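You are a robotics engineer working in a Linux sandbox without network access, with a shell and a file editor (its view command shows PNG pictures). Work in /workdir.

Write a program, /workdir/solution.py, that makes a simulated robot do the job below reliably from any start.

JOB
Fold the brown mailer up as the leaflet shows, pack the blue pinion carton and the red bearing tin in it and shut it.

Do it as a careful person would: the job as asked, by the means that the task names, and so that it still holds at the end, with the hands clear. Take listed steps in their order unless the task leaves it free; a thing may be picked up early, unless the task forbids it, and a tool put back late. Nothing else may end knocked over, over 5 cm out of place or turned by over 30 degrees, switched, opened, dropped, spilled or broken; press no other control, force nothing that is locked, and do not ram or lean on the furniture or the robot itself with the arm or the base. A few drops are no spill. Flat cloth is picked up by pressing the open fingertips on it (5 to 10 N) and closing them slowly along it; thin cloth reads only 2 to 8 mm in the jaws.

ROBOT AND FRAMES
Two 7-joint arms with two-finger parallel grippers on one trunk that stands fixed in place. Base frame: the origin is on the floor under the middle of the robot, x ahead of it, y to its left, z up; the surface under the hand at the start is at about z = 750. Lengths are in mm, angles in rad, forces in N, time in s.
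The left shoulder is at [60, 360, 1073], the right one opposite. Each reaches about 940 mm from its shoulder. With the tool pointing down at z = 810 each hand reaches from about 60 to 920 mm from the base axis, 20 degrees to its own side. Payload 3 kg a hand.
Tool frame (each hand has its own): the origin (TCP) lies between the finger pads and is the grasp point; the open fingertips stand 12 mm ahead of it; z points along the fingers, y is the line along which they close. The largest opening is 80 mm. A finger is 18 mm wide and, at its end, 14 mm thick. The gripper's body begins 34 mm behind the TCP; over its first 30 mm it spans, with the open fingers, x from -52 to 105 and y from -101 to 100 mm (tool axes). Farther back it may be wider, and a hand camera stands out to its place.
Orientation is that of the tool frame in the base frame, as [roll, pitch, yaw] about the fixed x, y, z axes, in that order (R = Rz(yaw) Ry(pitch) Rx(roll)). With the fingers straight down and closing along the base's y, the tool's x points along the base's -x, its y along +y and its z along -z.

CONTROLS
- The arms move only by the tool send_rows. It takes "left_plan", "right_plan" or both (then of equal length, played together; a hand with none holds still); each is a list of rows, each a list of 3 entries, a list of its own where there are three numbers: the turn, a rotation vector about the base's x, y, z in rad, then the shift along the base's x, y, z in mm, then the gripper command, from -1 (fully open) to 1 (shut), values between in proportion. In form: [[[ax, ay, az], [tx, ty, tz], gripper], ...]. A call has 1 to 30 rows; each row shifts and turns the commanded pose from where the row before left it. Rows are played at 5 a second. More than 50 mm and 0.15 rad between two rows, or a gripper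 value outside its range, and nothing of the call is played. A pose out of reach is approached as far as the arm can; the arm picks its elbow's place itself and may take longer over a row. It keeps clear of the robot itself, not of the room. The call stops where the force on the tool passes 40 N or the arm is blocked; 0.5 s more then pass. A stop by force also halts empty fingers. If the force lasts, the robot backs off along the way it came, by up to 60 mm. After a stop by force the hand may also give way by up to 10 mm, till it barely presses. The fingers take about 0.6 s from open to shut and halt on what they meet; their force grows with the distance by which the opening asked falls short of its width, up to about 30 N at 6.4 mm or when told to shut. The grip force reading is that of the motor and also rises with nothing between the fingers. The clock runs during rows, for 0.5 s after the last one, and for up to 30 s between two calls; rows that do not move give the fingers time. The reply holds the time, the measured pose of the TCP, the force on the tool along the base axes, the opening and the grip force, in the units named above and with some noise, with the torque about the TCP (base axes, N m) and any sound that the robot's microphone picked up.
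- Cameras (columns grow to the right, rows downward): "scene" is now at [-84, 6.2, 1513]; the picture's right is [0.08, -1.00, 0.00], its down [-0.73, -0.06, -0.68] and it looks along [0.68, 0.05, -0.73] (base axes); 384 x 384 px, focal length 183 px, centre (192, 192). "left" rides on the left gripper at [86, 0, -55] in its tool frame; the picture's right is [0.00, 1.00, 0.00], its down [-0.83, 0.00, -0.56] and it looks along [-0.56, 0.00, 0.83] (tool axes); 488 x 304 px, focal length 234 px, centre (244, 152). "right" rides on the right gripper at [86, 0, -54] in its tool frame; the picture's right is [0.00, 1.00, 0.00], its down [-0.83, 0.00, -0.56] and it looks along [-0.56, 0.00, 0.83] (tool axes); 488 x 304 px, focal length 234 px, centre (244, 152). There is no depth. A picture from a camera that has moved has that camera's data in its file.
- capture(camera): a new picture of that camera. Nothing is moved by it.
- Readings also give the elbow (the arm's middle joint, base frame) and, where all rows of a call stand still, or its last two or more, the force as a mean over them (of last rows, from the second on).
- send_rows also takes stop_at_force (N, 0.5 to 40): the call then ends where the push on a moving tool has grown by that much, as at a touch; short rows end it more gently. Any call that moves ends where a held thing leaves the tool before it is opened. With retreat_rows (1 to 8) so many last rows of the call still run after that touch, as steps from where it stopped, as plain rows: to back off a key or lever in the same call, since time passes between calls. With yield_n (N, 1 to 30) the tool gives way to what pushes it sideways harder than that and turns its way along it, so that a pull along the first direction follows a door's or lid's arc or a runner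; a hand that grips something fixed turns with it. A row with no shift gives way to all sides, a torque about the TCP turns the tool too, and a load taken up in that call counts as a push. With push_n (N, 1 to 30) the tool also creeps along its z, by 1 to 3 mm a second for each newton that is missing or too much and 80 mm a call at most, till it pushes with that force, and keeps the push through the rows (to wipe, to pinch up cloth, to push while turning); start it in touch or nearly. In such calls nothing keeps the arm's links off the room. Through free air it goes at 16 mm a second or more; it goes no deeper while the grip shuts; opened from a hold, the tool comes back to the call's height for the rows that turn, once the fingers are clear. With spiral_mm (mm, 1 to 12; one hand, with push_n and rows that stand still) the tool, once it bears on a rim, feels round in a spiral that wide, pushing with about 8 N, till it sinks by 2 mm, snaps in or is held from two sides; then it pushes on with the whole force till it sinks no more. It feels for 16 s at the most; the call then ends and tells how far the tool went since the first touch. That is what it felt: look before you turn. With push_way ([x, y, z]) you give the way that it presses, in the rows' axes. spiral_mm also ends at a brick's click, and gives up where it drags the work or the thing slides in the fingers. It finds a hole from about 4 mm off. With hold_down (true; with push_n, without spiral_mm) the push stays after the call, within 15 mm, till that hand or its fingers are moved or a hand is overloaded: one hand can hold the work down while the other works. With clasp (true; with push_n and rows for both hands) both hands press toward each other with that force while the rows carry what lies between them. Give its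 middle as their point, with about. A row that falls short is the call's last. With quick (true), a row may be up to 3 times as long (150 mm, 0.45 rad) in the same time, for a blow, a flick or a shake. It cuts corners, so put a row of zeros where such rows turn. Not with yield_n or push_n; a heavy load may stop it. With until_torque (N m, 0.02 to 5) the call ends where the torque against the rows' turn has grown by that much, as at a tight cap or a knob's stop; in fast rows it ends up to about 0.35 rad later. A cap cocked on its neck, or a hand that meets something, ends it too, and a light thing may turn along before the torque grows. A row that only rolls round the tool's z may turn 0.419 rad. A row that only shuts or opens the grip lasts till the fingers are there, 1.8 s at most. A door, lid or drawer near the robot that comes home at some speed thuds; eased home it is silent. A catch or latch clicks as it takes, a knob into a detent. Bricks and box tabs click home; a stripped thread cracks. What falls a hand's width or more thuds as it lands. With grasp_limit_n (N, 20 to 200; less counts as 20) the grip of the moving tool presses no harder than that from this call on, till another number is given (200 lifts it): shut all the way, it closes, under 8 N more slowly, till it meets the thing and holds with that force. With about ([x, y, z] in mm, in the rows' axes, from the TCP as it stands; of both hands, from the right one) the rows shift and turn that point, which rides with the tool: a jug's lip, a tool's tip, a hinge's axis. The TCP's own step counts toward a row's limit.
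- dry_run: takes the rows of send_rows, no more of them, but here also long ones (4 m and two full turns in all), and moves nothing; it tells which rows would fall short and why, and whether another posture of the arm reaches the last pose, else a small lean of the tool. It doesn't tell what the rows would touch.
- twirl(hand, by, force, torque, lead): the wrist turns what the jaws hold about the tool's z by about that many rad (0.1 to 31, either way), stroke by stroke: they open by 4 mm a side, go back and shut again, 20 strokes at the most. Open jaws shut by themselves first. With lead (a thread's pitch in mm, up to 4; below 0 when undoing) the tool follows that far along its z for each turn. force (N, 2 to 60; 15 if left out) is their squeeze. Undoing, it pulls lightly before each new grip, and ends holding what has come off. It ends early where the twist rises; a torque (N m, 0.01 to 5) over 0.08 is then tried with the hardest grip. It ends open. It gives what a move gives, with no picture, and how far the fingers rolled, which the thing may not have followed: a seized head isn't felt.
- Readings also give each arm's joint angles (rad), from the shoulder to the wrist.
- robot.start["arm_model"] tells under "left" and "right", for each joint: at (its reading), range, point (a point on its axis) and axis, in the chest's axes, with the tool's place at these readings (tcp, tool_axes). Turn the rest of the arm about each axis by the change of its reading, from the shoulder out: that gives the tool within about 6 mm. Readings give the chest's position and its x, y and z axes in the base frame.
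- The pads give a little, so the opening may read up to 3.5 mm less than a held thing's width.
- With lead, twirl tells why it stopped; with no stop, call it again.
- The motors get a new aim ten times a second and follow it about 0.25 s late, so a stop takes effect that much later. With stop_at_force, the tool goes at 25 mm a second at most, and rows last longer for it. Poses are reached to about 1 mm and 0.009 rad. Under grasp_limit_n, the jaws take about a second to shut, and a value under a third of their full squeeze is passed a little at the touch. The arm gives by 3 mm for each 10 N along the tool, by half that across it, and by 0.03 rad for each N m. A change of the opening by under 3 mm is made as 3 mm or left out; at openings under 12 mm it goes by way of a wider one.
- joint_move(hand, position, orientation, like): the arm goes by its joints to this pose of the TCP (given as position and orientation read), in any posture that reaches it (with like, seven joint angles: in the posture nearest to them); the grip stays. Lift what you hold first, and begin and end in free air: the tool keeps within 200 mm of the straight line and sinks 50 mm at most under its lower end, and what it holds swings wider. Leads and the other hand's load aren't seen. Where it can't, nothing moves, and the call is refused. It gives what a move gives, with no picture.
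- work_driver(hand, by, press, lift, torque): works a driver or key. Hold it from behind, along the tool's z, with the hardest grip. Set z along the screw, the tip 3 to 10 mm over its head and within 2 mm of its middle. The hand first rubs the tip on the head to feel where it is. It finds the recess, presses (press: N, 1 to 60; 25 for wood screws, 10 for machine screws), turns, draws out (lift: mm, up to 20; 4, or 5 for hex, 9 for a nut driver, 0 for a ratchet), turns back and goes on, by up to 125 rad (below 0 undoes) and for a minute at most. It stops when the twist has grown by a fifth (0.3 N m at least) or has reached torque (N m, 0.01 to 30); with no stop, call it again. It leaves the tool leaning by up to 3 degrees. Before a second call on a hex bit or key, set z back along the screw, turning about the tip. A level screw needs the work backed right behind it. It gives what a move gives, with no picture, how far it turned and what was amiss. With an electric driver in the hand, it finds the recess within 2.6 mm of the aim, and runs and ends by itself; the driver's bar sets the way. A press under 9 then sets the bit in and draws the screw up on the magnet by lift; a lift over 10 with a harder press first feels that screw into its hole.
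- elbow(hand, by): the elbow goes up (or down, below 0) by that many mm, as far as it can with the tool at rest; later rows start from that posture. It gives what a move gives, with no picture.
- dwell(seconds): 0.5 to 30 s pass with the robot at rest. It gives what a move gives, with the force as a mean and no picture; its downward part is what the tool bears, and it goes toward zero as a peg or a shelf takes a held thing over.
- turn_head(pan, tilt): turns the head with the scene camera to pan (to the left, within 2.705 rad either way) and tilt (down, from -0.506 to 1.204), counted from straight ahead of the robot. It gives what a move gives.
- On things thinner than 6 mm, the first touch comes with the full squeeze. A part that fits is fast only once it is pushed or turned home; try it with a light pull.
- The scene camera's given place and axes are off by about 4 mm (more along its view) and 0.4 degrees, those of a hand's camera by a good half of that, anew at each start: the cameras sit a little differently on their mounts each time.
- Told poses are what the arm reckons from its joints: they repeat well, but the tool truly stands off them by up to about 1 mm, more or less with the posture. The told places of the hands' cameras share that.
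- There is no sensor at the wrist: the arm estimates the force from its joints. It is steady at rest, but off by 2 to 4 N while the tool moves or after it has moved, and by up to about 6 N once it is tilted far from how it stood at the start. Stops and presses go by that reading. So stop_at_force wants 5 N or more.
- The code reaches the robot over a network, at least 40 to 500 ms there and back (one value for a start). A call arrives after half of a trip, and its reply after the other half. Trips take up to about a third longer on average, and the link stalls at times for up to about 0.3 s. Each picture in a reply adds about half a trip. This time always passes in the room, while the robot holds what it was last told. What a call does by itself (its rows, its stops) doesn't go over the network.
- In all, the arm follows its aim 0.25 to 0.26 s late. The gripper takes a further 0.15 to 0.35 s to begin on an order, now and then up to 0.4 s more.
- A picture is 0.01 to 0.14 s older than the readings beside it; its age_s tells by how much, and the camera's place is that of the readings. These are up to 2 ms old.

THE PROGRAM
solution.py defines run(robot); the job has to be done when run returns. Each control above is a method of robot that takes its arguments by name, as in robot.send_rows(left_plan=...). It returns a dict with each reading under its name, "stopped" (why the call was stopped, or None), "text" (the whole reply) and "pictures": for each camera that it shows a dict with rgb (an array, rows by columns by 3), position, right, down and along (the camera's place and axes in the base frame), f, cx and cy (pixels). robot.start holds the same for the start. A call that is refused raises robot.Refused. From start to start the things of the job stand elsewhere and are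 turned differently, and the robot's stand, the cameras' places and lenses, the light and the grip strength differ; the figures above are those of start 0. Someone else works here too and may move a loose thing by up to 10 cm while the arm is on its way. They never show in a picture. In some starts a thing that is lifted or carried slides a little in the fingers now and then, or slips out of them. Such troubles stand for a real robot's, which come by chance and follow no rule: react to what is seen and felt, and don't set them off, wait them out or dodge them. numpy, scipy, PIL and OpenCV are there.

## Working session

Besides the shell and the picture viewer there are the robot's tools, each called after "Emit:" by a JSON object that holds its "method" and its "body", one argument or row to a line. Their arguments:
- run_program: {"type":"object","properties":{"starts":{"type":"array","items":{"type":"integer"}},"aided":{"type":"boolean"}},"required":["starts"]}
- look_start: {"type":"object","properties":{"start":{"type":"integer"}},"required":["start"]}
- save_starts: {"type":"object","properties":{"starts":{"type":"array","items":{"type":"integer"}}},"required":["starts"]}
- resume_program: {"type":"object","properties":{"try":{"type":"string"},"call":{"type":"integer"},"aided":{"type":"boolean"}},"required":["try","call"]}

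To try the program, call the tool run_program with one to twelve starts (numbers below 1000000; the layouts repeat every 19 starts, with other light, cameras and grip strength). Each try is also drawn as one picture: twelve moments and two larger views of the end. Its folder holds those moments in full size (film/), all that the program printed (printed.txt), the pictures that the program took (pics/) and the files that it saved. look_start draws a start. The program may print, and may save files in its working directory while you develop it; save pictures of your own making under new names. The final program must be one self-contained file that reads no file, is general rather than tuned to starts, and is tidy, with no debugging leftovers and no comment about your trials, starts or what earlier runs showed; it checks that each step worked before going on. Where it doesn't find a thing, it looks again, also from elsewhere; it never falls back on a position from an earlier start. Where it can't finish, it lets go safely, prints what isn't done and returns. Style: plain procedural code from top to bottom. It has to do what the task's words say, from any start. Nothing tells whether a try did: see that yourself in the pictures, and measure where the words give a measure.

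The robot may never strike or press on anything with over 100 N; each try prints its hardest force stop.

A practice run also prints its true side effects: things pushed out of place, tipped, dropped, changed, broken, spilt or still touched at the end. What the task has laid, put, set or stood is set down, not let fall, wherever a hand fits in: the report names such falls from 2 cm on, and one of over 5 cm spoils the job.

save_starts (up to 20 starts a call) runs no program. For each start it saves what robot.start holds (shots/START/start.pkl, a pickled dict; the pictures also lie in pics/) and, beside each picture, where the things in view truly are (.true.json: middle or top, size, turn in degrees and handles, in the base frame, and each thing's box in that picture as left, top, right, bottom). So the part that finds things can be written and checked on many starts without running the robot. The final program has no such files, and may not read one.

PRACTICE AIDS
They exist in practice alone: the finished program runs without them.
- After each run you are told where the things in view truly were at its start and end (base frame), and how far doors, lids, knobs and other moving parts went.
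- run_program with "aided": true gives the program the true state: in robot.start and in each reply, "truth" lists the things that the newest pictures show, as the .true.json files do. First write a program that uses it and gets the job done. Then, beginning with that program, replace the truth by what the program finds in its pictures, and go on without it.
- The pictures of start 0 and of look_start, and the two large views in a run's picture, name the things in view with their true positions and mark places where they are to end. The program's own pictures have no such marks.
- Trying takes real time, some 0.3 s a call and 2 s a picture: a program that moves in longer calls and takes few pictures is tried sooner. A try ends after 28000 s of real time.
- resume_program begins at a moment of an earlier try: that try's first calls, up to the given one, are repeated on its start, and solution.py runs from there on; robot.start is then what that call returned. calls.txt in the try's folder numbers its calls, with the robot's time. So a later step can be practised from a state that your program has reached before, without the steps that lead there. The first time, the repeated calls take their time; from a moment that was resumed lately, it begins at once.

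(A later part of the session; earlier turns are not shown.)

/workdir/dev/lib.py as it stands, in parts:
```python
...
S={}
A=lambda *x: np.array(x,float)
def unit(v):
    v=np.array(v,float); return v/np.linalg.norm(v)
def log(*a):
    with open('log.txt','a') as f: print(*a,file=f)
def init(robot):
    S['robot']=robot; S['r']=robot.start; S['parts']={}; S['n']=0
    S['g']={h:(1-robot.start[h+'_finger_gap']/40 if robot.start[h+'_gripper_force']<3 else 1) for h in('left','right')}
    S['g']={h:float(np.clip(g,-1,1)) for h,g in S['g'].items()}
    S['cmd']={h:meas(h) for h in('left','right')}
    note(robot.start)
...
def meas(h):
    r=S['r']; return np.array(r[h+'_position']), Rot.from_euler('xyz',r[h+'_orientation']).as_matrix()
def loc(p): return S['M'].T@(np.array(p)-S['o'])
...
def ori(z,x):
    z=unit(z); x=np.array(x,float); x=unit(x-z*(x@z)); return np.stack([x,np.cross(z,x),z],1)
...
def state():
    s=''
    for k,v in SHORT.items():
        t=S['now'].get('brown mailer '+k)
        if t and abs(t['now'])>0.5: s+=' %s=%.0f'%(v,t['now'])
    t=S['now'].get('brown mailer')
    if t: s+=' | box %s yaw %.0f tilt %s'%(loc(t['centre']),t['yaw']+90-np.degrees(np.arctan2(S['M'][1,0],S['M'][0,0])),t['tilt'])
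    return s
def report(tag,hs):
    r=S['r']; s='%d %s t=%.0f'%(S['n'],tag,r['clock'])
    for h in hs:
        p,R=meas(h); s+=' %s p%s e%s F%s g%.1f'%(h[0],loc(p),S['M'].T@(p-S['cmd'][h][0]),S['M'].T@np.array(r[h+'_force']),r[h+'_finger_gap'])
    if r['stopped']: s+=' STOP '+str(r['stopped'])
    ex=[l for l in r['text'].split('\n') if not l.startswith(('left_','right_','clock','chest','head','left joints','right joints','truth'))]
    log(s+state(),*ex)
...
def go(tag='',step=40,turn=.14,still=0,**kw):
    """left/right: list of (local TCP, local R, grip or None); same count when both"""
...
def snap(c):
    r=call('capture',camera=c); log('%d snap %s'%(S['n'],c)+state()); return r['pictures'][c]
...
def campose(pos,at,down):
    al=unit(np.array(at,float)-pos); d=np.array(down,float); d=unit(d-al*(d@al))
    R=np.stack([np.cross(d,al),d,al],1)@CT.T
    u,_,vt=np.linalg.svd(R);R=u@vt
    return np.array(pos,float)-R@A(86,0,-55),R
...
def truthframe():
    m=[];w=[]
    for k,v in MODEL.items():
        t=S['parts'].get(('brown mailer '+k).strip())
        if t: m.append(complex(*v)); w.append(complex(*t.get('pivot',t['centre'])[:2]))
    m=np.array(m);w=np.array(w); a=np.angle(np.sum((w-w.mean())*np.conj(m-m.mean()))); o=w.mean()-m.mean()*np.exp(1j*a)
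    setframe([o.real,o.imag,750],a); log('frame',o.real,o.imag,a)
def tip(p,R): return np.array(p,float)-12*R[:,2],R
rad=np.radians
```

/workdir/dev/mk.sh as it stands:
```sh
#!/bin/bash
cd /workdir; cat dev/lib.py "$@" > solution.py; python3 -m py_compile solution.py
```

```bash
cd /workdir; d=$(ls -d runs/*|tail -1); ls $d/pics | grep png | xargs; cat $d/log.txt
```

```text
000_left.png 000_right.png 000_scene.png 004_left.png 006_left.png 009_left.png 011_left.png 014_left.png
frame 433.85247684593963 -7.84448559563474 -0.06987140238916781
1 pose t=2 r p[ -0.8 -59.9 250.6] e[-0.8  0.1  0.6] F[ 0.1 -0.4 -0.3] g80.1 | box [ 0.2 -0.1  1. ] yaw 0 tilt 0
2 cam t=7 l p[  3.2  22.2 299.5] e[3.2 6.1 4.5] F[ 2.2 13.8  7.4] g80.1 | box [ 0.2 -0.1  1. ] yaw 0 tilt 0
3 snap left | box [ 0.2 -0.1  1. ] yaw 0 tilt 0
4 shut t=10 r p[ -1.4 -63.8 246.5] e[-1.4 -3.8 -3.5] F[ -4.8 -13.7  -6.9] g0.0 | box [ 0.2 -0.1  1. ] yaw 0 tilt 0
5 snap left | box [ 0.2 -0.1  1. ] yaw 0 tilt 0
6 turn t=13 r p[-12.8 -53.8 246.7] e[-12.8   6.2  -3.3] F[-0.2 -5.5 -1.3] g0.0 STOP stopped in row 7 (left hand): the force on the tool passed its limit at 49 N (the readings are from after the stop) (hand on the other arm); the commanded pose is now the measured one | box [ 0.2 -0.1  1. ] yaw 0 tilt 0 stops so far: 1, the hardest at 49 N stopped in row 7 (left hand): the force on the tool passed its limit at 49 N (the readings are from after the stop) (hand on the other arm); the commanded pose is now the measured one
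7 snap left | box [ 0.2 -0.1  1. ] yaw 0 tilt 0
8 turn t=16 r p[ 11.2 -66.5 249.8] e[11.2 -6.5 -0.2] F[ 0.7 -1.9 -0.4] g0.0 STOP stopped in row 7 (left hand): the force on the tool passed its limit at 51 N (the readings are from after the stop) (hand on the other arm); the commanded pose is now the measured one | box [ 0.2 -0.1  1. ] yaw 0 tilt 0 stops so far: 2, the hardest at 51 N stopped in row 7 (left hand): the force on the tool passed its limit at 51 N (the readings are from after the stop) (hand on the other arm); the commanded pose is now the measured one
9 snap left | box [ 0.2 -0.1  1. ] yaw 0 tilt 0
10 open t=19 r p[ 15.9 -63.5 249.9] e[15.9 -3.5 -0.1] F[ 1.9 -2.3 -3. ] g39.9 STOP stopped in row 7 (left hand): the force on the tool passed its limit at 46 N (the readings are from after the stop) (hand on the other arm); the commanded pose is now the measured one | box [ 0.2 -0.1  1. ] yaw 0 tilt 0 stops so far: 3, the hardest at 51 N stopped in row 7 (left hand): the force on the tool passed its limit at 46 N (the readings are from after the stop) (hand on the other arm); the commanded pose is now the measured one
11 snap left | box [ 0.2 -0.1  1. ] yaw 0 tilt 0
12 up t=25 l p[ 87.2 238.5 336.7] e[-12.8 -11.5   6.7] F[-0.1  0.6 -0.9] g80.1 r p[  1.2 -59.5 250.3] e[1.2 0.5 0.3] F[ 0.6 -1.   0.7] g0.0 | box [ 0.2 -0.1  1. ] yaw 0 tilt 0 stops so far: 3, the hardest at 51 N
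13 down t=28 r p[  0.5 -19.   25.1] e[0.5 1.  0.1] F[ 0.9 -1.  -0.7] g0.0 | box [ 0.2 -0.1  1. ] yaw 0 tilt 0 stops so far: 3, the hardest at 51 N
14 z16 t=29 r p[  1.  -19.2  16.7] e[1.  0.8 0.7] F[ 0.3 -0.4 -0.7] g0.0 | box [ 0.2 -0.1  1. ] yaw 0 tilt 0 stops so far: 3, the hardest at 51 N
15 z15 t=31 r p[  1.1 -19.1  15.8] e[1.1 0.9 0.8] F[ 0.1 -0.1 -0.4] g0.0 | box [ 0.2 -0.1  1. ] yaw 0 tilt 0 stops so far: 3, the hardest at 51 N
16 z14 t=33 r p[  1.2 -19.   15.6] e[1.2 1.  1.6] F[-0.1 -0.6  2.1] g0.0 | box [ 0.2 -0.1  1. ] yaw 0 tilt 0 stops so far: 3, the hardest at 51 N
17 z13 t=35 r p[  1.2 -19.   15.6] e[1.2 1.  2.6] F[-0.8 -1.5  5. ] g0.0 | box [ 0.2 -0.1  1. ] yaw 0 tilt 0 stops so far: 3, the hardest at 51 N
18 z12 t=37 r p[  1.2 -19.   15.5] e[1.2 1.  3.5] F[-1.6 -2.2  7.6] g0.0 | box [ 0.2 -0.1  1. ] yaw 0 tilt 0 stops so far: 3, the hardest at 51 N
19 z11 t=38 r p[  1.2 -19.   15.5] e[1.2 1.  4.5] F[-2.2 -2.9 10.1] g0.0 | box [ 0.2 -0.1  1. ] yaw 0 tilt 0 stops so far: 3, the hardest at 51 N
20 z10 t=40 r p[  1.2 -19.   15.5] e[1.2 1.  5.5] F[-3.  -3.5 12.7] g0.0 | box [ 0.2 -0.1  1. ] yaw 0 tilt 0 stops so far: 3, the hardest at 51 N
21 up t=43 r p[ 200.9 -179.    24.9] e[ 0.9  1.  -0.1] F[ 0.2 -0.7 -0.1] g0.0 | box [ 0.2 -0.1  1. ] yaw 0 tilt 0 stops so far: 3, the hardest at 51 N
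22 z14 t=45 r p[ 201.4 -179.    14.6] e[1.4 1.  0.6] F[ 1.4 -0.4 -0.2] g0.0 | box [ 0.2 -0.1  1. ] yaw 0 tilt 0 stops so far: 3, the hardest at 51 N
23 z13 t=46 r p[ 201.5 -179.2   13.6] e[1.5 0.8 0.6] F[ 1.3 -0.  -0.2] g0.0 | box [ 0.2 -0.1  1. ] yaw 0 tilt 0 stops so far: 3, the hardest at 51 N
24 z12 t=48 r p[ 201.3 -179.    12.6] e[1.3 1.  0.6] F[ 1.1  0.5 -0.2] g0.0 | box [ 0.2 -0.1  1. ] yaw 0 tilt 0 stops so far: 3, the hardest at 51 N
25 z11 t=50 r p[ 201.3 -179.    12.5] e[1.3 1.  1.5] F[0.4 0.  2.3] g0.0 | box [ 0.2 -0.1  1. ] yaw 0 tilt 0 stops so far: 3, the hardest at 51 N
26 z10 t=52 r p[ 201.3 -179.    12.5] e[1.3 1.  2.5] F[-0.6 -0.4  4.6] g0.0 | box [ 0.2 -0.1  1. ] yaw 0 tilt 0 stops so far: 3, the hardest at 51 N
27 z9 t=54 r p[ 201.3 -179.    12.5] e[1.3 1.  3.5] F[-1.4 -0.9  7. ] g0.0 | box [ 0.2 -0.1  1. ] yaw 0 tilt 0 stops so far: 3, the hardest at 51 N
28 z8 t=55 r p[ 201.3 -179.    12.5] e[1.3 1.  4.5] F[-2.5 -1.3  9.1] g0.0 | box [ 0.2 -0.1  1. ] yaw 0 tilt 0 stops so far: 3, the hardest at 51 N
29 up t=57 r p[ 200.6 -179.1  100.6] e[0.6 0.9 0.6] F[ 1.2 -1.  -0.1] g0.0 | box [ 0.2 -0.1  1. ] yaw 0 tilt 0 stops so far: 3, the hardest at 51 N
```

```bash
cd /workdir; cat > dev/mont.py <<'E'
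import cv2,numpy as np,sys,glob
# usage: mont.py run cols scale names...
run=sys.argv[1]; d=sorted(glob.glob('/workdir/runs/*'))[-1] if run=='-' else glob.glob('/workdir/runs/%03d*'%int(run))[0]
cols=int(sys.argv[2]); k=float(sys.argv[3]); names=sys.argv[4:]
fs=[f for f in sorted(glob.glob(d+'/pics/*.png')) if '000_' not in f] if not names else [g for n in names for g in sorted(glob.glob(d+'/pics/'+n+'*.png'))]
ims=[]
for f in fs:
    i=cv2.imread(f)
    if 'scene' in f: i=cv2.resize(i[120:272,70:314],(488,304),interpolation=cv2.INTER_CUBIC)
    else: i=i[::-1,::-1]
    i=cv2.resize(i,None,fx=k,fy=k,interpolation=cv2.INTER_CUBIC); i=np.clip(i*min(2,120/i.mean()),0,255).astype(np.uint8)
    cv2.putText(i,f.split('/')[-1][:-4],(3,14),0,.5,(0,255,255)); ims.append(i)
while len(ims)%cols: ims.append(ims[0]*0)
cv2.imwrite('/workdir/m.png',np.vstack([np.hstack(ims[i:i+cols]) for i in range(0,len(ims),cols)]))
E
python3 dev/mont.py - 2 1.5 004 006 009 014
```

```text
(no output)
```

View /workdir/m.png

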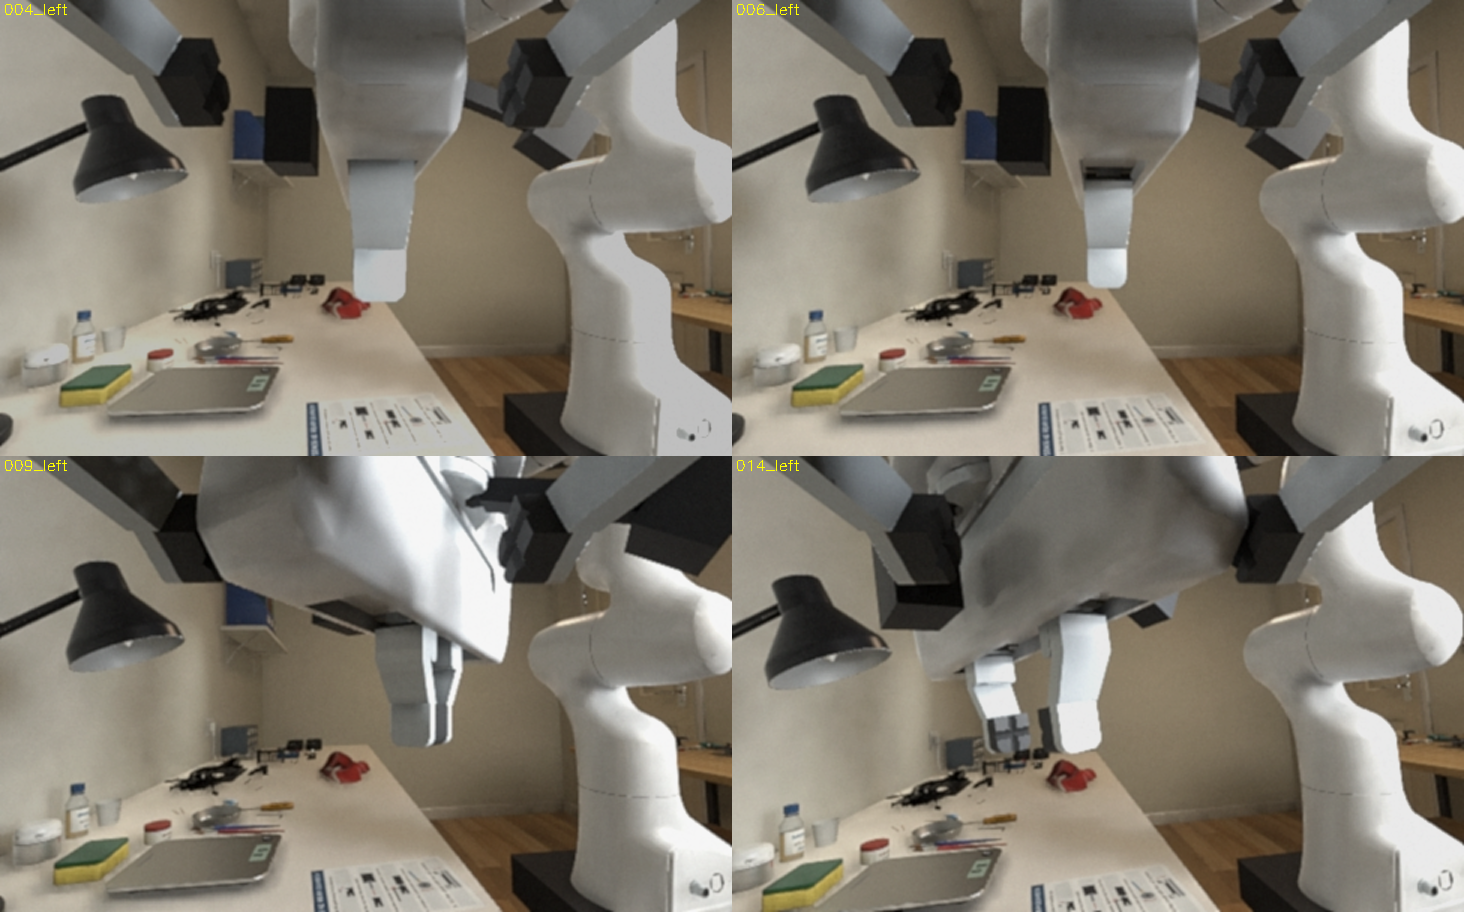

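```bash
cd /workdir; python3 - <<'E'
s=open('dev/lib.py').read()
s=s.replace("'right joints','truth'))]","'right joints','truth','stops so far','stopped in'))]")
open('dev/lib.py','w').write(s)
E
cat > dev/e2.py <<'E'

def run(robot):
    init(robot); truthframe()
    D=ori([0,0,-1],[-1,0,0])
    go('pose',right=[(A(0,-100,200),D,0)])
    go('cam',left=[(A(100,300,330),D),campose(A(0,230,260),A(0,-100,260),[0,0,1])+(-1,)])
    snap('left')
    D2=ori([0,0,-1],[0,-1,0])
    go('turn',right=[(A(0,-100,200),D2,0)])
    snap('left')
    go('cam',left=[campose(A(0,50,200),A(0,-100,200),[0,0,1])+(-1,)])
    snap('left')
    go('up',left=[campose(A(0,230,260),A(0,-100,260),[0,0,1])+(-1,),(A(0,250,200),D)])
    # hold base with right, camera outward
    H=ori([0,np.sin(rad(25)),-np.cos(rad(25))],[0,-1,0])
    go('hold',right=[tip(A(0,-20,30),H)+(1,)])
    go('hold',right=[tip(A(0,-20,1),H)+(1,)],still=3)
    # left wing lift with x side of shut fingers
    for tilt,u in [(0,-76),(15,76)]:
        L=ori([0,-np.sin(rad(tilt)),-np.cos(rad(tilt))],[0,1,0])
        def P(r,a): return tip(A(u,80+r*np.cos(rad(a))+9,r*np.sin(rad(a))+1.0+9*np.sin(rad(tilt))*.7),L)+(1,)
        go('over',left=[(P(60,0)[0]+A(0,0,40),L,1),P(55,0)],still=2)
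        for r in [49,48,47,46]: go('r%d'%r,left=[P(r,0)],still=2)
        for a in [5,10,20,30]: go('a%d'%a,left=[P(46,a)],still=2)
        snap('left')
        go('away',left=[P(70,30),P(80,60)],still=2)
E
dev/mk.sh dev/e2.py
```

```text
(no output)
```

Emit:
{"method": "run_program", "body": {
  "starts": [5],
  "aided": true
}}

```text
start 5: the program ran to its end; ended at 61 s after 32 calls; force stops 1, the hardest at 40 N; side effects: spares mailer is still touched; picture: runs/005_start5/film.png
truly, at the start (base frame, mm): brown mailer middle [434.0, -8.0, 751.0], turned -94.0 degrees; blue pinion carton middle [538.0, 269.0, 759.0], turned 21.0 degrees; brown mailer inside top [438.0, -8.0, 753.0], turned -94.0 degrees; red bearing tin middle [535.0, -203.0, 758.0], turned -56.0 degrees; brown mailer left inner wall middle [447.0, 172.0, 751.0], turned to -0.0 degrees (shut 90.0, open 0.0); brown mailer left wall top middle [444.0, 140.0, 751.0], turned to -0.0 degrees (shut 90.0, open 0.0); brown mailer left back ear middle [521.0, 89.0, 751.0], turned to 0.0 degrees (shut 90.0, open 0.0); brown mailer left outer wall middle [442.0, 106.0, 751.0], turned to -0.0 degrees (shut 90.0, open 0.0); brown mailer left lid wing middle [603.0, 75.0, 751.0], turned to 0.0 degrees (shut 90.0, open 0.0); brown mailer right lid wing middle [589.0, -113.0, 751.0], turned to 0.0 degrees (shut 90.0, open 0.0); parts scale middle [665.0, -500.0, 759.0], turned -90.0 degrees; yellow club t-shirt middle [511.0, 462.0, 802.0], its own corners (two of the hem, then the upper outer ends) [[631.0, 483.0, 805.0], [628.0, 418.0, 800.0], [541.0, 391.0, 801.0], [545.0, 534.0, 803.0]], the middle of its top edge [636.0, 462.0, 799.0], 27% lying open; brown mailer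 right back ear middle [507.0, -116.0, 751.0], turned to 0.0 degrees (shut 90.0, open 0.0); brown mailer right inner wall middle [421.0, -188.0, 751.0], turned to -0.0 degrees (shut 90.0, open 0.0); brown mailer left front ear middle [361.0, 100.0, 751.0], turned to -0.0 degrees (shut 90.0, open 0.0); folded yellow club t-shirt middle [531.0, 469.0, 781.0], turned -89.0 degrees
truly, at the end (base frame, mm): brown mailer middle [435.0, -9.0, 751.0], turned -93.0 degrees; blue pinion carton middle [538.0, 269.0, 759.0], turned 21.0 degrees; brown mailer inside top [439.0, -9.0, 753.0], turned -93.0 degrees; red bearing tin middle [535.0, -203.0, 758.0], turned -56.0 degrees; brown mailer front wall middle [353.0, -4.0, 752.0], turned to 0.2 degrees (shut 90.0, open 0.0); brown mailer left back ear middle [521.0, 89.0, 752.0], turned to 0.0 degrees (shut 90.0, open 0.0); brown mailer back wall middle [517.0, -14.0, 751.0], turned to 0.0 degrees (shut 90.0, open 0.0); brown mailer right outer wall middle [428.0, -122.0, 752.0], turned to 0.2 degrees (shut 90.0, open 0.0); brown mailer right front ear middle [348.0, -106.0, 752.0], turned to 0.1 degrees (shut 90.0, open 0.0); brown mailer left wall top middle [444.0, 139.0, 752.0], turned to -0.0 degrees (shut 90.0, open 0.0); brown mailer left outer wall middle [442.0, 105.0, 752.0], turned to 0.0 degrees (shut 90.0, open 0.0); brown mailer right back ear middle [509.0, -116.0, 752.0], turned to 0.1 degrees (shut 90.0, open 0.0); brown mailer left inner wall middle [446.0, 172.0, 752.0], turned to -0.0 degrees (shut 90.0, open 0.0); brown mailer left lid wing middle [603.0, 76.0, 752.0], turned to -0.0 degrees (shut 90.0, open 0.0); brown mailer left front ear middle [360.0, 99.0, 752.0], turned to 0.2 degrees (shut 90.0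, open 0.0); brown mailer right inner wall middle [424.0, -189.0, 752.0], turned to -0.0 degrees (shut 90.0, open 0.0)
truly, parts that move: brown mailer left inner wall turns from 90 (shut) to 0 (open) degrees: -0 at the start, -0 to -0 on the way, -0 at the end; brown mailer left wall top turns from 90 (shut) to 0 (open) degrees: -0 at the start, -0 to -0 on the way, -0 at the end; brown mailer left back ear turns from 90 (shut) to 0 (open) degrees: 0 at the start, 0 to 0 on the way, 0 at the end; brown mailer left outer wall turns from 90 (shut) to 0 (open) degrees: -0 at the start, -0 to -0 on the way, 0 at the end; brown mailer left lid wing turns from 90 (shut) to 0 (open) degrees: 0 at the start, 0 to 0 on the way, -0 at the end; brown mailer right lid wing turns from 90 (shut) to 0 (open) degrees: 0 at the start, 0 to 0 on the way, 0 at the end; brown mailer right back ear turns from 90 (shut) to 0 (open) degrees: 0 at the start, 0 to 0.1 on the way, 0.1 at the end; brown mailer right inner wall turns from 90 (shut) to 0 (open) degrees: -0 at the start, -0 to -0 on the way, -0 at the end
```

```bash
cd /workdir; d=$(ls -d runs/*|tail -1); cat $d/log.txt; python3 dev/mont.py - 3 1.3
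```

```text
frame 433.85247684593963 -7.84448559563474 -0.06987140238916781
1 pose t=2 r p[ -0.4 -99.7 200.8] e[-0.4  0.3  0.8] F[-0.3 -0.4 -1.2] g39.9 | box [ 0.2 -0.1  1. ] yaw 0 tilt 0
2 cam t=6 l p[ -0.5 136.6 300.7] e[-0.5  0.5  0.7] F[-1.9 -0.8  1. ] g80.1 | box [ 0.2 -0.1  1. ] yaw 0 tilt 0
3 snap left | box [ 0.2 -0.1  1. ] yaw 0 tilt 0
4 turn t=11 r p[  0.4 -99.6 200.4] e[0.4 0.4 0.4] F[-0.2 -0.5  0. ] g39.9 | box [ 0.2 -0.1  1. ] yaw 0 tilt 0
5 snap left | box [ 0.2 -0.1  1. ] yaw 0 tilt 0
6 cam t=14 l p[ -0.7 -44.1 240.3] e[-0.7 -0.2  0.3] F[-0.7 -0.5  0.8] g80.1 | box [ 0.2 -0.1  1. ] yaw 0 tilt 0
7 snap left | box [ 0.2 -0.1  1. ] yaw 0 tilt 0
8 up t=19 l p[ -0.5 249.7 200.2] e[-0.5 -0.3  0.2] F[0.  0.  0.3] g80.1 | box [ 0.2 -0.1  1. ] yaw 0 tilt 0
9 hold t=21 r p[  0.5 -25.6  41.1] e[ 0.5 -0.5  0.2] F[-0.5  0.1  0.1] g0.0 | box [ 0.2 -0.1  1. ] yaw 0 tilt 0
10 hold t=22 r p[ -0.5 -25.8  18. ] e[-0.5 -0.7  6.1] F[ 0.3 -0.7  2.1] g10.1 STOP stopped in row 3 (right hand): the force on the tool passed its limit at 40 N (the readings are from after the stop); the commanded pose is now the measured one | box [ 0.2 -0.1  1. ] yaw 0 tilt 0
11 over t=27 l p[-76.7 143.7  14. ] e[-0.7 -0.3  1. ] F[ 0.3  0.1 -0.6] g0.0 | box [ 0.2 -0.1  1. ] yaw 0 tilt 0
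12 r49 t=28 l p[-76.4 137.2  14. ] e[-0.4 -0.8  1. ] F[-0.2  1.1 -0.9] g0.0 | box [ 0.2 -0.1  1. ] yaw 0 tilt 0
13 r48 t=30 l p[-76.6 136.4  13.8] e[-0.6 -0.6  0.8] F[-0.2  1.1 -0.7] g0.0 | box [ 0.2 -0.1  1. ] yaw 0 tilt 0
14 r47 t=32 l p[-76.5 135.4  13.9] e[-0.5 -0.6  0.9] F[-0.1  1.7 -0.8] g0.0 | box [ 0.2 -0.1  1. ] yaw 0 tilt 0
15 r46 t=33 l p[-76.3 134.6  14.1] e[-0.3 -0.4  1.1] F[-0.1  1.3 -0.7] g0.0 | box [ 0.2 -1.1  1. ] yaw 1 tilt 0
16 a5 t=35 l p[-76.8 134.4  18. ] e[-0.8 -0.4  1. ] F[ 0.2  0.4 -0.4] g0.0 | box [ 0.2 -1.1  1. ] yaw 1 tilt 0
17 a10 t=37 l p[-76.9 133.3  22.4] e[-0.9 -1.   1.4] F[-0.   0.5 -0.4] g0.0 | box [ 0.2 -1.1  1. ] yaw 1 tilt 0
18 a20 t=38 l p[-76.8 131.9  29.5] e[-0.8 -0.3  0.8] F[-0.3  1.3 -0.3] g0.0 | box [ 0.2 -1.1  1. ] yaw 1 tilt 0
19 a30 t=40 l p[-76.5 128.4  36.7] e[-0.5 -0.4  0.7] F[-0.1  0.2 -0.9] g0.0 | box [ 0.2 -1.1  1. ] yaw 1 tilt 0
20 snap left | box [ 0.2 -1.1  1. ] yaw 1 tilt 0
21 away t=42 l p[-77.1 128.2  83.3] e[-1.1 -0.8  1. ] F[-0.1  0.9 -1.3] g0.0 | box [ 0.2 -1.1  1. ] yaw 1 tilt 0
22 over t=45 l p[ 75.5 146.4  15.4] e[-0.5 -0.7  1.2] F[-0.5 -0.5  0.7] g0.0 | box [ 1.2 -1.1  1. ] yaw 1 tilt 0
23 r49 t=47 l p[ 74.6 140.2  15.5] e[-1.4 -0.9  1.3] F[-0.4  0.1 -0.3] g0.0 | box [ 1.2 -1.1  1. ] yaw 1 tilt 0
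24 r48 t=48 l p[ 74.9 139.3  15.2] e[-1.1 -0.8  1. ] F[-0.1 -0.  -0.5] g0.0 | box [ 1.2 -1.1  1. ] yaw 1 tilt 0
25 r47 t=50 l p[ 75.1 138.2  15.3] e[-0.9 -0.9  1.1] F[-0.1  0.4 -0.8] g0.0 | box [ 1.2 -1.1  1. ] yaw 1 tilt 0
26 r46 t=52 l p[ 75.2 137.2  15.2] e[-0.8 -0.9  1. ] F[-0.   0.6 -0.6] g0.0 | box [ 1.2 -1.1  1. ] yaw 1 tilt 0
27 a5 t=53 l p[ 75.  137.3  19.4] e[-1.  -0.6  1.2] F[-0.7  0.9 -1.1] g0.0 | box [ 1.2 -1.1  1. ] yaw 1 tilt 0
28 a10 t=55 l p[ 75.4 137.1  23.3] e[-0.6 -0.3  1.1] F[-0.4  0.2 -1.1] g0.0 | box [ 1.2 -1.1  1. ] yaw 1 tilt 0
29 a20 t=56 l p[ 75.5 134.5  30.9] e[-0.5 -0.8  0.9] F[-0.3 -0.  -0.8] g0.0 | box [ 1.2 -1.1  1. ] yaw 1 tilt 0
30 a30 t=58 l p[ 75.2 131.6  38.5] e[-0.8 -0.3  1.3] F[-0.5 -0.  -0.2] g0.0 | box [ 1.2 -1.1  1. ] yaw 1 tilt 0
31 snap left | box [ 1.2 -1.1  1. ] yaw 1 tilt 0
32 away t=61 l p[ 74.9 131.3  84.5] e[-1.1 -0.8  1. ] F[ 0.2  0.5 -0.8] g0.0 | box [ 1.2 -1.1  1. ] yaw 1 tilt 0
```

View /workdir/m.png

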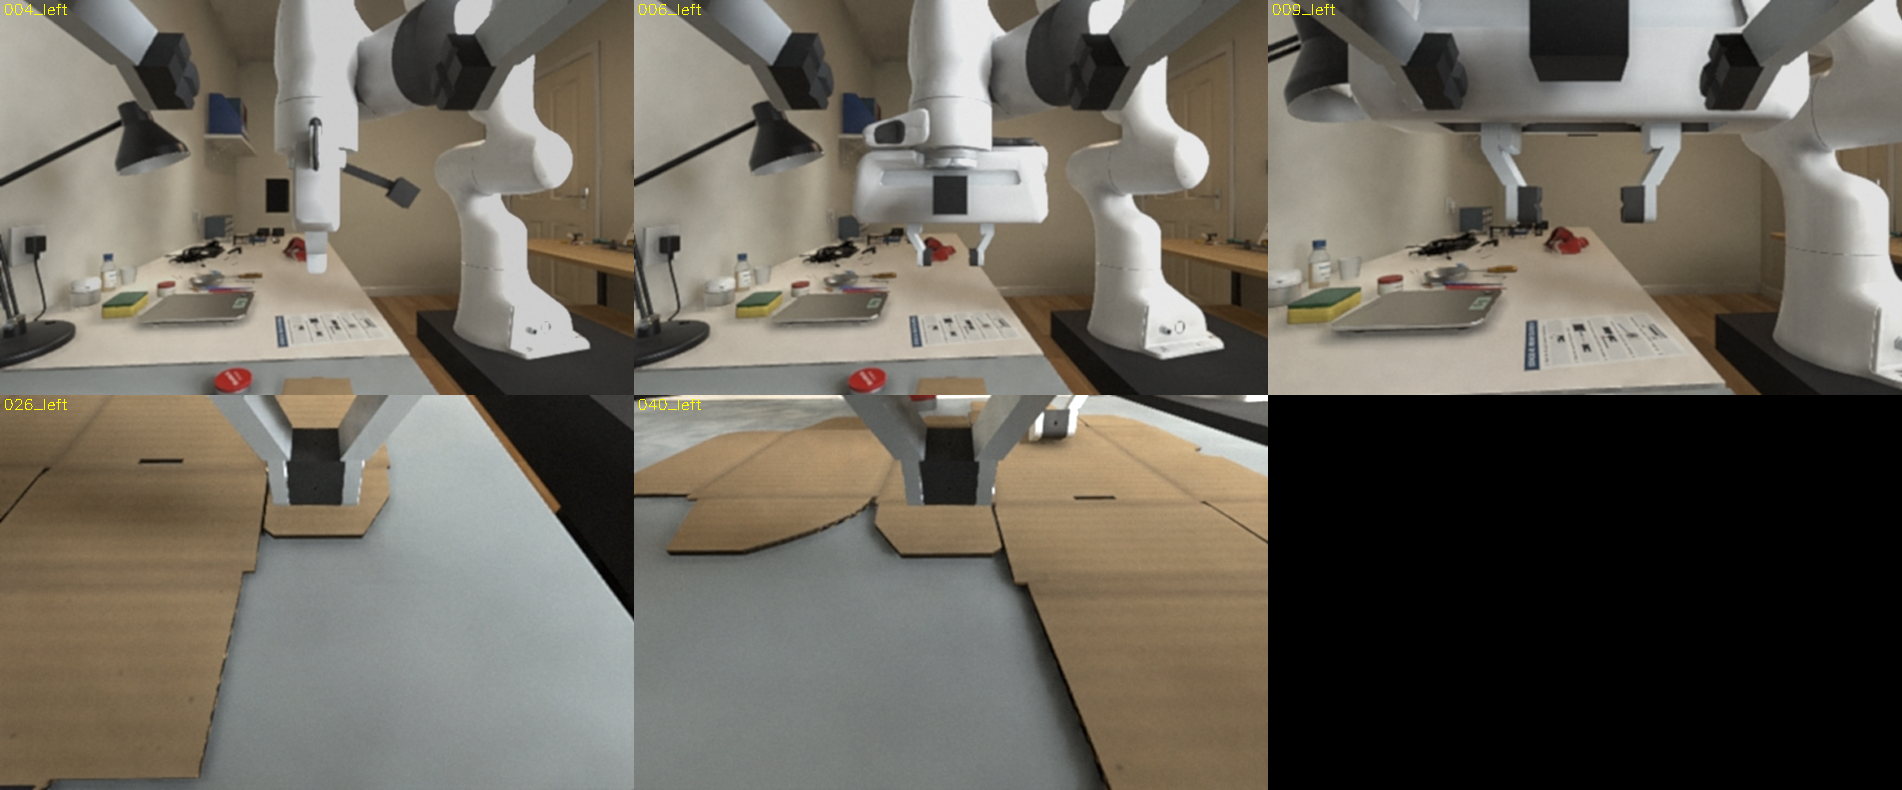

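```bash
cd /workdir; cat >> dev/lib.py <<'E'
def tilted(lean,deg,x):
    """fingers point down, the hand leans by deg towards the horizontal direction lean; tool x as near to x as can be"""
    l=unit([lean[0],lean[1],0]); return ori(-np.sin(rad(deg))*l+A(0,0,-np.cos(rad(deg))),x)
def fverts(gap):
    return np.array([[sx*x,sy*(gap/2+y),z] for sx in(1,-1) for sy in(1,-1) for y in(0,14) for x,z in((9,9.5),(6.5,12))])
def low(R,gap=0): return -(fverts(gap)@R.T)[:,2].min()
def err(h): return S['M'].T@(meas(h)[0]-S['cmd'][h][0])
def land(h,u,v,z,R,g,press):
    gap=40*(1-g); l=low(R,gap)
    go('above',**{h:[(A(u,v,z+l+30),R,g),(A(u,v,z+l+5),R,g)]},still=2)
    e=err(h)
    go('land',**{h:[(A(u,v,z+l-press)-e,R,g)]},step=3,still=2)
    log('   contact z err',loc(meas(h)[0])[2]-l-z)
    return e,loc(meas(h)[0])[2]
E
cat > dev/e3.py <<'E'

def run(robot):
    init(robot); truthframe()
    D=ori([0,0,-1],[-1,0,0])
    H=tilted([0,-1],25,[0,-1,0])
    go('pre',right=[(A(0,-50,100),H,-1)],left=[(A(0,200,150),tilted([0,1],0,[0,1,0]),1)])
    land('right',0,-45,3,H,-1,7)
    for tilt,u,hv,r0,mode in [(0,-76,80,48,'x'),(10,76,80,48,'x'),(3,172,72,52,'pad')]:
        if mode=='x':
            L=tilted([0,1],tilt,[0,1,0]); g=1; off=9*np.cos(rad(tilt))+9.5*np.sin(rad(tilt))
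        else:
            L=tilted([0,1],tilt,[-1,0,0]); g=-1; off=-40
        e,z0=land('left',u,hv+r0+off+6,0,L,g,1)
        def P(r,a): return (A(u,hv+r*np.cos(rad(a))+off,z0+r*np.sin(rad(a)))-e,L,g)
        for r in [0,-1,-2]: go('r%d'%r,left=[P(r0+r,0)],step=3,still=2)
        for a in [5,10,20,30]: go('a%d'%a,left=[P(r0-2,a)],step=3,still=1)
        snap('left')
        go('away',left=[P(70,30),P(80,60)],still=2)
E
dev/mk.sh dev/e3.py
```

```text
(no output)
```

Emit:
{"method": "run_program", "body": {
  "starts": [5],
  "aided": true
}}

```text
start 5: the program ran to its end; ended at 67 s after 36 calls; force stops 1, the hardest at 40 N; side effects: spares mailer is still touched; spares mailer front is still touched; picture: runs/006_start5/film.png
truly, at the start (base frame, mm): brown mailer middle [434.0, -8.0, 751.0], turned -94.0 degrees; blue pinion carton middle [538.0, 269.0, 759.0], turned 21.0 degrees; brown mailer inside top [438.0, -8.0, 753.0], turned -94.0 degrees; red bearing tin middle [535.0, -203.0, 758.0], turned -56.0 degrees; brown mailer left inner wall middle [447.0, 172.0, 751.0], turned to -0.0 degrees (shut 90.0, open 0.0); brown mailer left wall top middle [444.0, 140.0, 751.0], turned to -0.0 degrees (shut 90.0, open 0.0); brown mailer left back ear middle [521.0, 89.0, 751.0], turned to 0.0 degrees (shut 90.0, open 0.0); brown mailer left outer wall middle [442.0, 106.0, 751.0], turned to -0.0 degrees (shut 90.0, open 0.0); brown mailer left lid wing middle [603.0, 75.0, 751.0], turned to 0.0 degrees (shut 90.0, open 0.0); brown mailer right lid wing middle [589.0, -113.0, 751.0], turned to 0.0 degrees (shut 90.0, open 0.0); parts scale middle [665.0, -500.0, 759.0], turned -90.0 degrees; yellow club t-shirt middle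 [511.0, 462.0, 802.0], its own corners (two of the hem, then the upper outer ends) [[631.0, 483.0, 805.0], [628.0, 418.0, 800.0], [541.0, 391.0, 801.0], [545.0, 534.0, 803.0]], the middle of its top edge [636.0, 462.0, 799.0], 27% lying open; brown mailer right back ear middle [507.0, -116.0, 751.0], turned to 0.0 degrees (shut 90.0, open 0.0); brown mailer right inner wall middle [421.0, -188.0, 751.0], turned to -0.0 degrees (shut 90.0, open 0.0); brown mailer left front ear middle [361.0, 100.0, 751.0], turned to -0.0 degrees (shut 90.0, open 0.0); folded yellow club t-shirt middle [531.0, 469.0, 781.0], turned -89.0 degrees
truly, at the end (base frame, mm): brown mailer middle [435.0, -10.0, 751.0], turned -95.0 degrees; blue pinion carton middle [538.0, 269.0, 759.0], turned 21.0 degrees; brown mailer inside top [439.0, -10.0, 753.0], turned -95.0 degrees; brown mailer right outer wall middle [426.0, -123.0, 752.0], turned to 0.0 degrees (shut 90.0, open 0.0); brown mailer left lid wing middle [605.0, 71.0, 752.0], turned to 0.9 degrees (shut 90.0, open 0.0); brown mailer front wall middle [354.0, -3.0, 752.0], turned to 0.0 degrees (shut 90.0, open 0.0); brown mailer back wall middle [517.0, -16.0, 751.0], turned to 0.0 degrees (shut 90.0, open 0.0); brown mailer right front ear middle [346.0, -105.0, 752.0], turned to 0.0 degrees (shut 90.0, open 0.0); brown mailer right back ear middle [507.0, -118.0, 752.0], turned to 0.0 degrees (shut 90.0, open 0.0); brown mailer lid middle [597.0, -23.0, 752.0], turned to -0.0 degrees (shut 90.0, open 0.0); brown mailer left back ear middle [524.0, 86.0, 752.0], turned to 0.0 degrees (shut 90.0, open 0.0); brown mailer tuck flap middle [673.0, -30.0, 751.0], turned to 0.0 degrees (shut 90.0, open 0.0); brown mailer right inner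 wall middle [420.0, -190.0, 752.0], turned to -0.0 degrees (shut 90.0, open 0.0); brown mailer left outer wall middle [445.0, 104.0, 752.0], turned to 0.0 degrees (shut 90.0, open 0.0); brown mailer left front ear middle [364.0, 99.0, 752.0], turned to 1.2 degrees (shut 90.0, open 0.0); brown mailer right lid wing middle [589.0, -117.0, 752.0], turned to 0.0 degrees (shut 90.0, open 0.0)
truly, parts that move: brown mailer left inner wall turns from 90 (shut) to 0 (open) degrees: -0 at the start, -0 to -0 on the way, -0 at the end; brown mailer left wall top turns from 90 (shut) to 0 (open) degrees: -0 at the start, -0 to -0 on the way, -0 at the end; brown mailer left back ear turns from 90 (shut) to 0 (open) degrees: 0 at the start, 0 to 0 on the way, 0 at the end; brown mailer left outer wall turns from 90 (shut) to 0 (open) degrees: -0 at the start, -0 to -0 on the way, 0 at the end; brown mailer left lid wing turns from 90 (shut) to 0 (open) degrees: 0 at the start, 0 to 0.9 on the way, 0.9 at the end; brown mailer right lid wing turns from 90 (shut) to 0 (open) degrees: 0 at the start, 0 to 0 on the way, 0 at the end; brown mailer right back ear turns from 90 (shut) to 0 (open) degrees: 0 at the start, 0 to 0 on the way, 0 at the end; brown mailer right inner wall turns from 90 (shut) to 0 (open) degrees: -0 at the start, -0 to -0 on the way, -0 at the end
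```

```bash
cd /workdir; d=$(ls -d runs/*|tail -1); cat $d/log.txt; python3 dev/mont.py - 3 1
```

```text
frame 433.85247684593963 -7.84448559563474 -0.06987140238916781
1 pre t=3 l p[ -0.  200.  150.3] e[-0.   0.   0.3] F[-0.7  0.1 -0.3] g0.0 r p[ -1.1 -49.3 100.3] e[-1.1  0.7  0.3] F[-0.7 -0.2  0.5] g80.1 | box [ 0.2 -0.1  1. ] yaw 0 tilt 0
2 above t=6 r p[ -0.2 -44.9  21.3] e[-0.2  0.1 -0.3] F[-0.3 -0.4  1. ] g80.1 | box [ 0.2 -0.1  1. ] yaw 0 tilt 0
3 land t=8 r p[ -0.6 -44.6  17.7] e[-0.9  0.5  7.8] F[-3.3 -1.  26. ] g80.1 | box [ 0.2 -0.1  1. ] yaw 0 tilt 0
   contact z err 1.0772878542457
4 above t=10 l p[-76.2 143.   17.6] e[-0.2 -0.   0.6] F[-0.5 -0.8 -0.6] g0.0 | box [ 0.2 -0.1  1. ] yaw 0 tilt 0
5 land t=12 l p[-75.7 143.2  12.3] e[0.  0.2 1.9] F[0.1 0.1 1.1] g9.8 STOP stopped in row 4 (left hand): the force on the tool passed its limit at 40 N (the readings are from after the stop); the commanded pose is now the measured one | box [ 0.2 -0.1  1. ] yaw 0 tilt 0
   contact z err 0.2999999999999545
6 r0 t=14 l p[-75.9 136.8  12.4] e[-0.1 -0.2  0.7] F[-0.6  2.2  3.7] g0.0 | box [ 0.2 -0.1  1. ] yaw 0 tilt 0
7 r-1 t=16 l p[-75.9 136.5  12.4] e[-0.1  0.5  0.7] F[-0.6  4.   4. ] g0.0 | box [ 0.2 -0.1  1. ] yaw 0 tilt 0
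8 r-2 t=17 l p[-75.7 134.4  12.4] e[ 0.1 -0.6  0.7] F[-1.5  3.7  4.1] g0.0 | box [ 0.2 -1.1  1. ] yaw 0 tilt 0
9 a5 t=19 l p[-75.2 134.5  15.8] e[ 0.6 -0.3  0.1] F[-0.9 -0.1  0.1] g0.0 lfe=1 | box [ 0.2 -1.1  1. ] yaw 0 tilt 0
10 a10 t=20 l p[-75.3 134.1  19.3] e[ 0.5 -0.2 -0.4] F[0.2 0.4 0. ] g0.0 lfe=1 | box [ 0.2 -1.1  1. ] yaw 0 tilt 0
11 a20 t=22 l p[-75.1 131.6  27.1] e[ 0.7 -0.6 -0.3] F[-0.3  0.9  0.1] g0.0 lfe=1 | box [ 0.2 -1.1  1. ] yaw 0 tilt 0
12 a30 t=24 l p[-75.5 128.1  34.3] e[ 0.3 -0.8 -0.4] F[-0.2  0.5  0.6] g0.0 lfe=1 | box [ 0.2 -1.1  1. ] yaw 0 tilt 0
13 snap left lfe=1 | box [ 0.2 -1.1  1. ] yaw 0 tilt 0
14 away t=27 l p[-75.4 128.5  80.8] e[ 0.4 -0.5 -0.2] F[ 0.1  0.5 -0.5] g0.0 lfe=1 | box [ 0.2 -1.1  1. ] yaw 0 tilt 0
15 above t=29 l p[ 76.6 144.4  17.5] e[ 0.6 -0.1 -0.4] F[ 0.2 -0.4  0.7] g0.0 | box [ 1.2 -1.1  1. ] yaw 0 tilt 0
16 land t=31 l p[ 76.2 144.3  13.9] e[ 0.8 -0.3  1.5] F[0.4 0.4 3.9] g0.0 | box [ 0.2 -1.1  1. ] yaw 0 tilt 0
   contact z err 0.9535938090184324
17 r0 t=33 l p[ 75.6 137.9  13.7] e[ 0.3 -0.7 -0.6] F[-0.9 -0.4  1.4] g0.0 | box [ 0.2 -1.1  1. ] yaw 0 tilt 0
18 r-1 t=35 l p[ 75.9 136.7  14.8] e[ 0.5 -0.9  0.5] F[-0.7  0.4  0.7] g0.0 | box [ 0.2 -1.1  1. ] yaw 0 tilt 0
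19 r-2 t=36 l p[ 76.  135.7  14.6] e[ 0.6 -0.9  0.3] F[-0.8  0.2  0.9] g0.0 | box [ 0.2 -1.1  1. ] yaw 0 tilt 0
20 a5 t=38 l p[ 75.9 135.8  18.7] e[ 0.5 -0.6  0.3] F[-0.4  0.3  0.8] g0.0 | box [ 0.2 -1.1  1. ] yaw 0 tilt 0
21 a10 t=40 l p[ 75.8 135.6  22.2] e[ 0.4 -0.3 -0.1] F[-0.4  0.1  0.1] g0.0 | box [ 0.2 -1.1  1. ] yaw 0 tilt 0
22 a20 t=42 l p[ 76.2 132.8  30.1] e[ 0.8 -1.   0. ] F[-0.7 -0.8 -0.3] g0.0 | box [ 0.2 -1.1  1. ] yaw 0 tilt 0
23 a30 t=43 l p[ 76.3 130.6  37. ] e[ 1.   0.2 -0.3] F[-0.5 -0.1 -0.3] g0.0 | box [ 0.2 -1.1  1. ] yaw 0 tilt 0
24 snap left | box [ 0.2 -1.1  1. ] yaw 0 tilt 0
25 away t=46 l p[ 76.2 129.9  83.9] e[ 0.8 -0.7  0.3] F[-0.3 -1.2 -0.2] g0.0 | box [ 1.2 -1.1  1. ] yaw 0 tilt 0
26 above t=50 l p[172.6  90.1  20.3] e[0.6 0.1 0.5] F[-0.7  1.4  0.1] g79.4 | box [ 1.2 -1.1  1. ] yaw 0 tilt 0
27 land t=52 l p[172.5  89.9  14.9] e[1.1 0.  1.6] F[-1.5  1.9  3. ] g79.4 | box [ 1.2 -1.1  1. ] yaw 0 tilt 0
   contact z err 0.09030394582612189
28 r0 t=54 l p[172.7  83.4  15.1] e[ 1.3 -0.5  0.7] F[-0.3  0.3  0.7] g79.4 | box [ 1.2 -1.1  1. ] yaw 0 tilt 0
29 r-1 t=56 l p[172.5  83.1  14.9] e[1.  0.2 0.5] F[1.2 2.5 2.3] g79.8 | box [ 1.2 -1.1  1. ] yaw 0 tilt 0
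30 r-2 t=57 l p[172.5  81.9  15.2] e[ 1.  -0.   0.8] F[-0.1  1.6  1.2] g79.8 | box [ 1.2 -1.1  1. ] yaw 0 tilt 0
31 a5 t=59 l p[172.5  81.8  19. ] e[1.  0.1 0.2] F[0.2 0.2 0.1] g79.4 lw=1 | box [ 1.3 -2.1  1. ] yaw -1 tilt 0
32 a10 t=60 l p[172.6  80.7  23.9] e[ 1.2 -0.4  0.8] F[ 0.3  0.5 -0.6] g79.4 lw=1 | box [ 1.3 -2.1  1. ] yaw -1 tilt 0
33 a20 t=62 l p[172.   78.5  32.5] e[ 0.6 -0.3  1. ] F[ 1.1  0.6 -0.7] g79.4 lw=1 | box [ 1.3 -2.1  1. ] yaw -1 tilt 0
34 a30 t=64 l p[172.2  75.2  39.4] e[ 0.8 -0.  -0. ] F[ 0.   1.3 -0.1] g79.4 lw=1 | box [ 1.3 -2.1  1. ] yaw -1 tilt 0
35 snap left lw=1 | box [ 1.3 -2.1  1. ] yaw -1 tilt 0
36 away t=67 l p[171.8  71.9  84. ] e[0.4 0.  0.3] F[-0.1  1.1 -0.3] g79.4 lw=1 | box [ 1.3 -2.1  1. ] yaw -1 tilt 0
```

View /workdir/m.png

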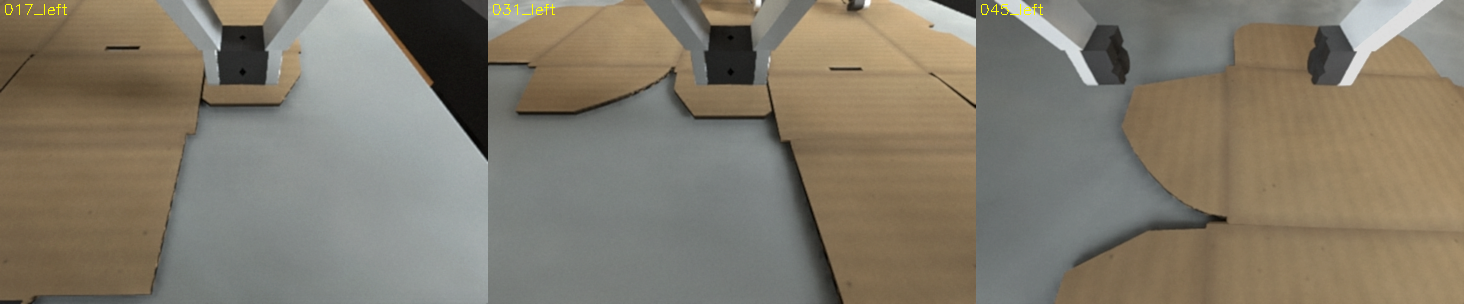

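```bash
cd /workdir; python3 - <<'E'
s=open('dev/lib.py').read()
s=s.replace("for x,z in((9,9.5),(6.5,12))","for x,z in((8.8,12),)")
s=s.replace("(A(u,v,z+l+5),R,g)]},still=2)","(A(u,v,z+l+3.5),R,g)]},still=2)").replace("step=3,still=2)\n    log('   contact","step=1,still=2)\n    log('   contact")
s=s.replace("s+=' | box %s yaw %.0f tilt %s'%(loc(t['centre']),t['yaw']+90-np.degrees(np.arctan2(S['M'][1,0],S['M'][0,0])),t['tilt'])","s+=' | %.0f %.0f %.0f y%.0f t%s'%(*loc(t['centre']),t['yaw']+90-np.degrees(np.arctan2(S['M'][1,0],S['M'][0,0])),t['tilt'])")
open('dev/lib.py','w').write(s)
E
cat > dev/e4.py <<'E'

def run(robot):
    init(robot); truthframe()
    H=tilted([0,-1],30,[0,-1,0])
    go('pre',right=[(A(0,-50,100),H,-.6)],left=[(A(0,230,150),tilted([0,1],0,[0,1,0]),1)])
    land('right',0,0,3,H,-.6,7)
    snap('left')
    for tilt,u,hv,r0,mode in [(0,-76,80,48,'x'),(0,28,151,60,'x')]:
        L=tilted([0,1],tilt,[0,1,0]); g=1; off=8.8*np.cos(rad(tilt))+12*np.sin(rad(tilt))
        e,z0=land('left',u,hv+r0+off+6,0,L,g,0.5)
        def P(r,a): return (A(u,hv+r*np.cos(rad(a))+off,z0+.5+r*np.sin(rad(a)))-e,L,g)
        go('r',left=[P(r0+5,0)],step=3,still=2)
        for r in [1,-1,-2,-3,-4,-5,-6]:
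            q=go('r%d'%r,left=[P(r0+r,0)],step=1,still=2)
            if (S['M'].T@q['left_force'])[1]>7: break
        for a in [1,2,3,5,8,12,20,30,45]: go('a%d'%a,left=[P(r0+r,a)],step=2,still=1)
        snap('left')
        go('away',left=[P(80,45),P(90,70)],still=2)
E
dev/mk.sh dev/e4.py
```

```text
(no output)
```

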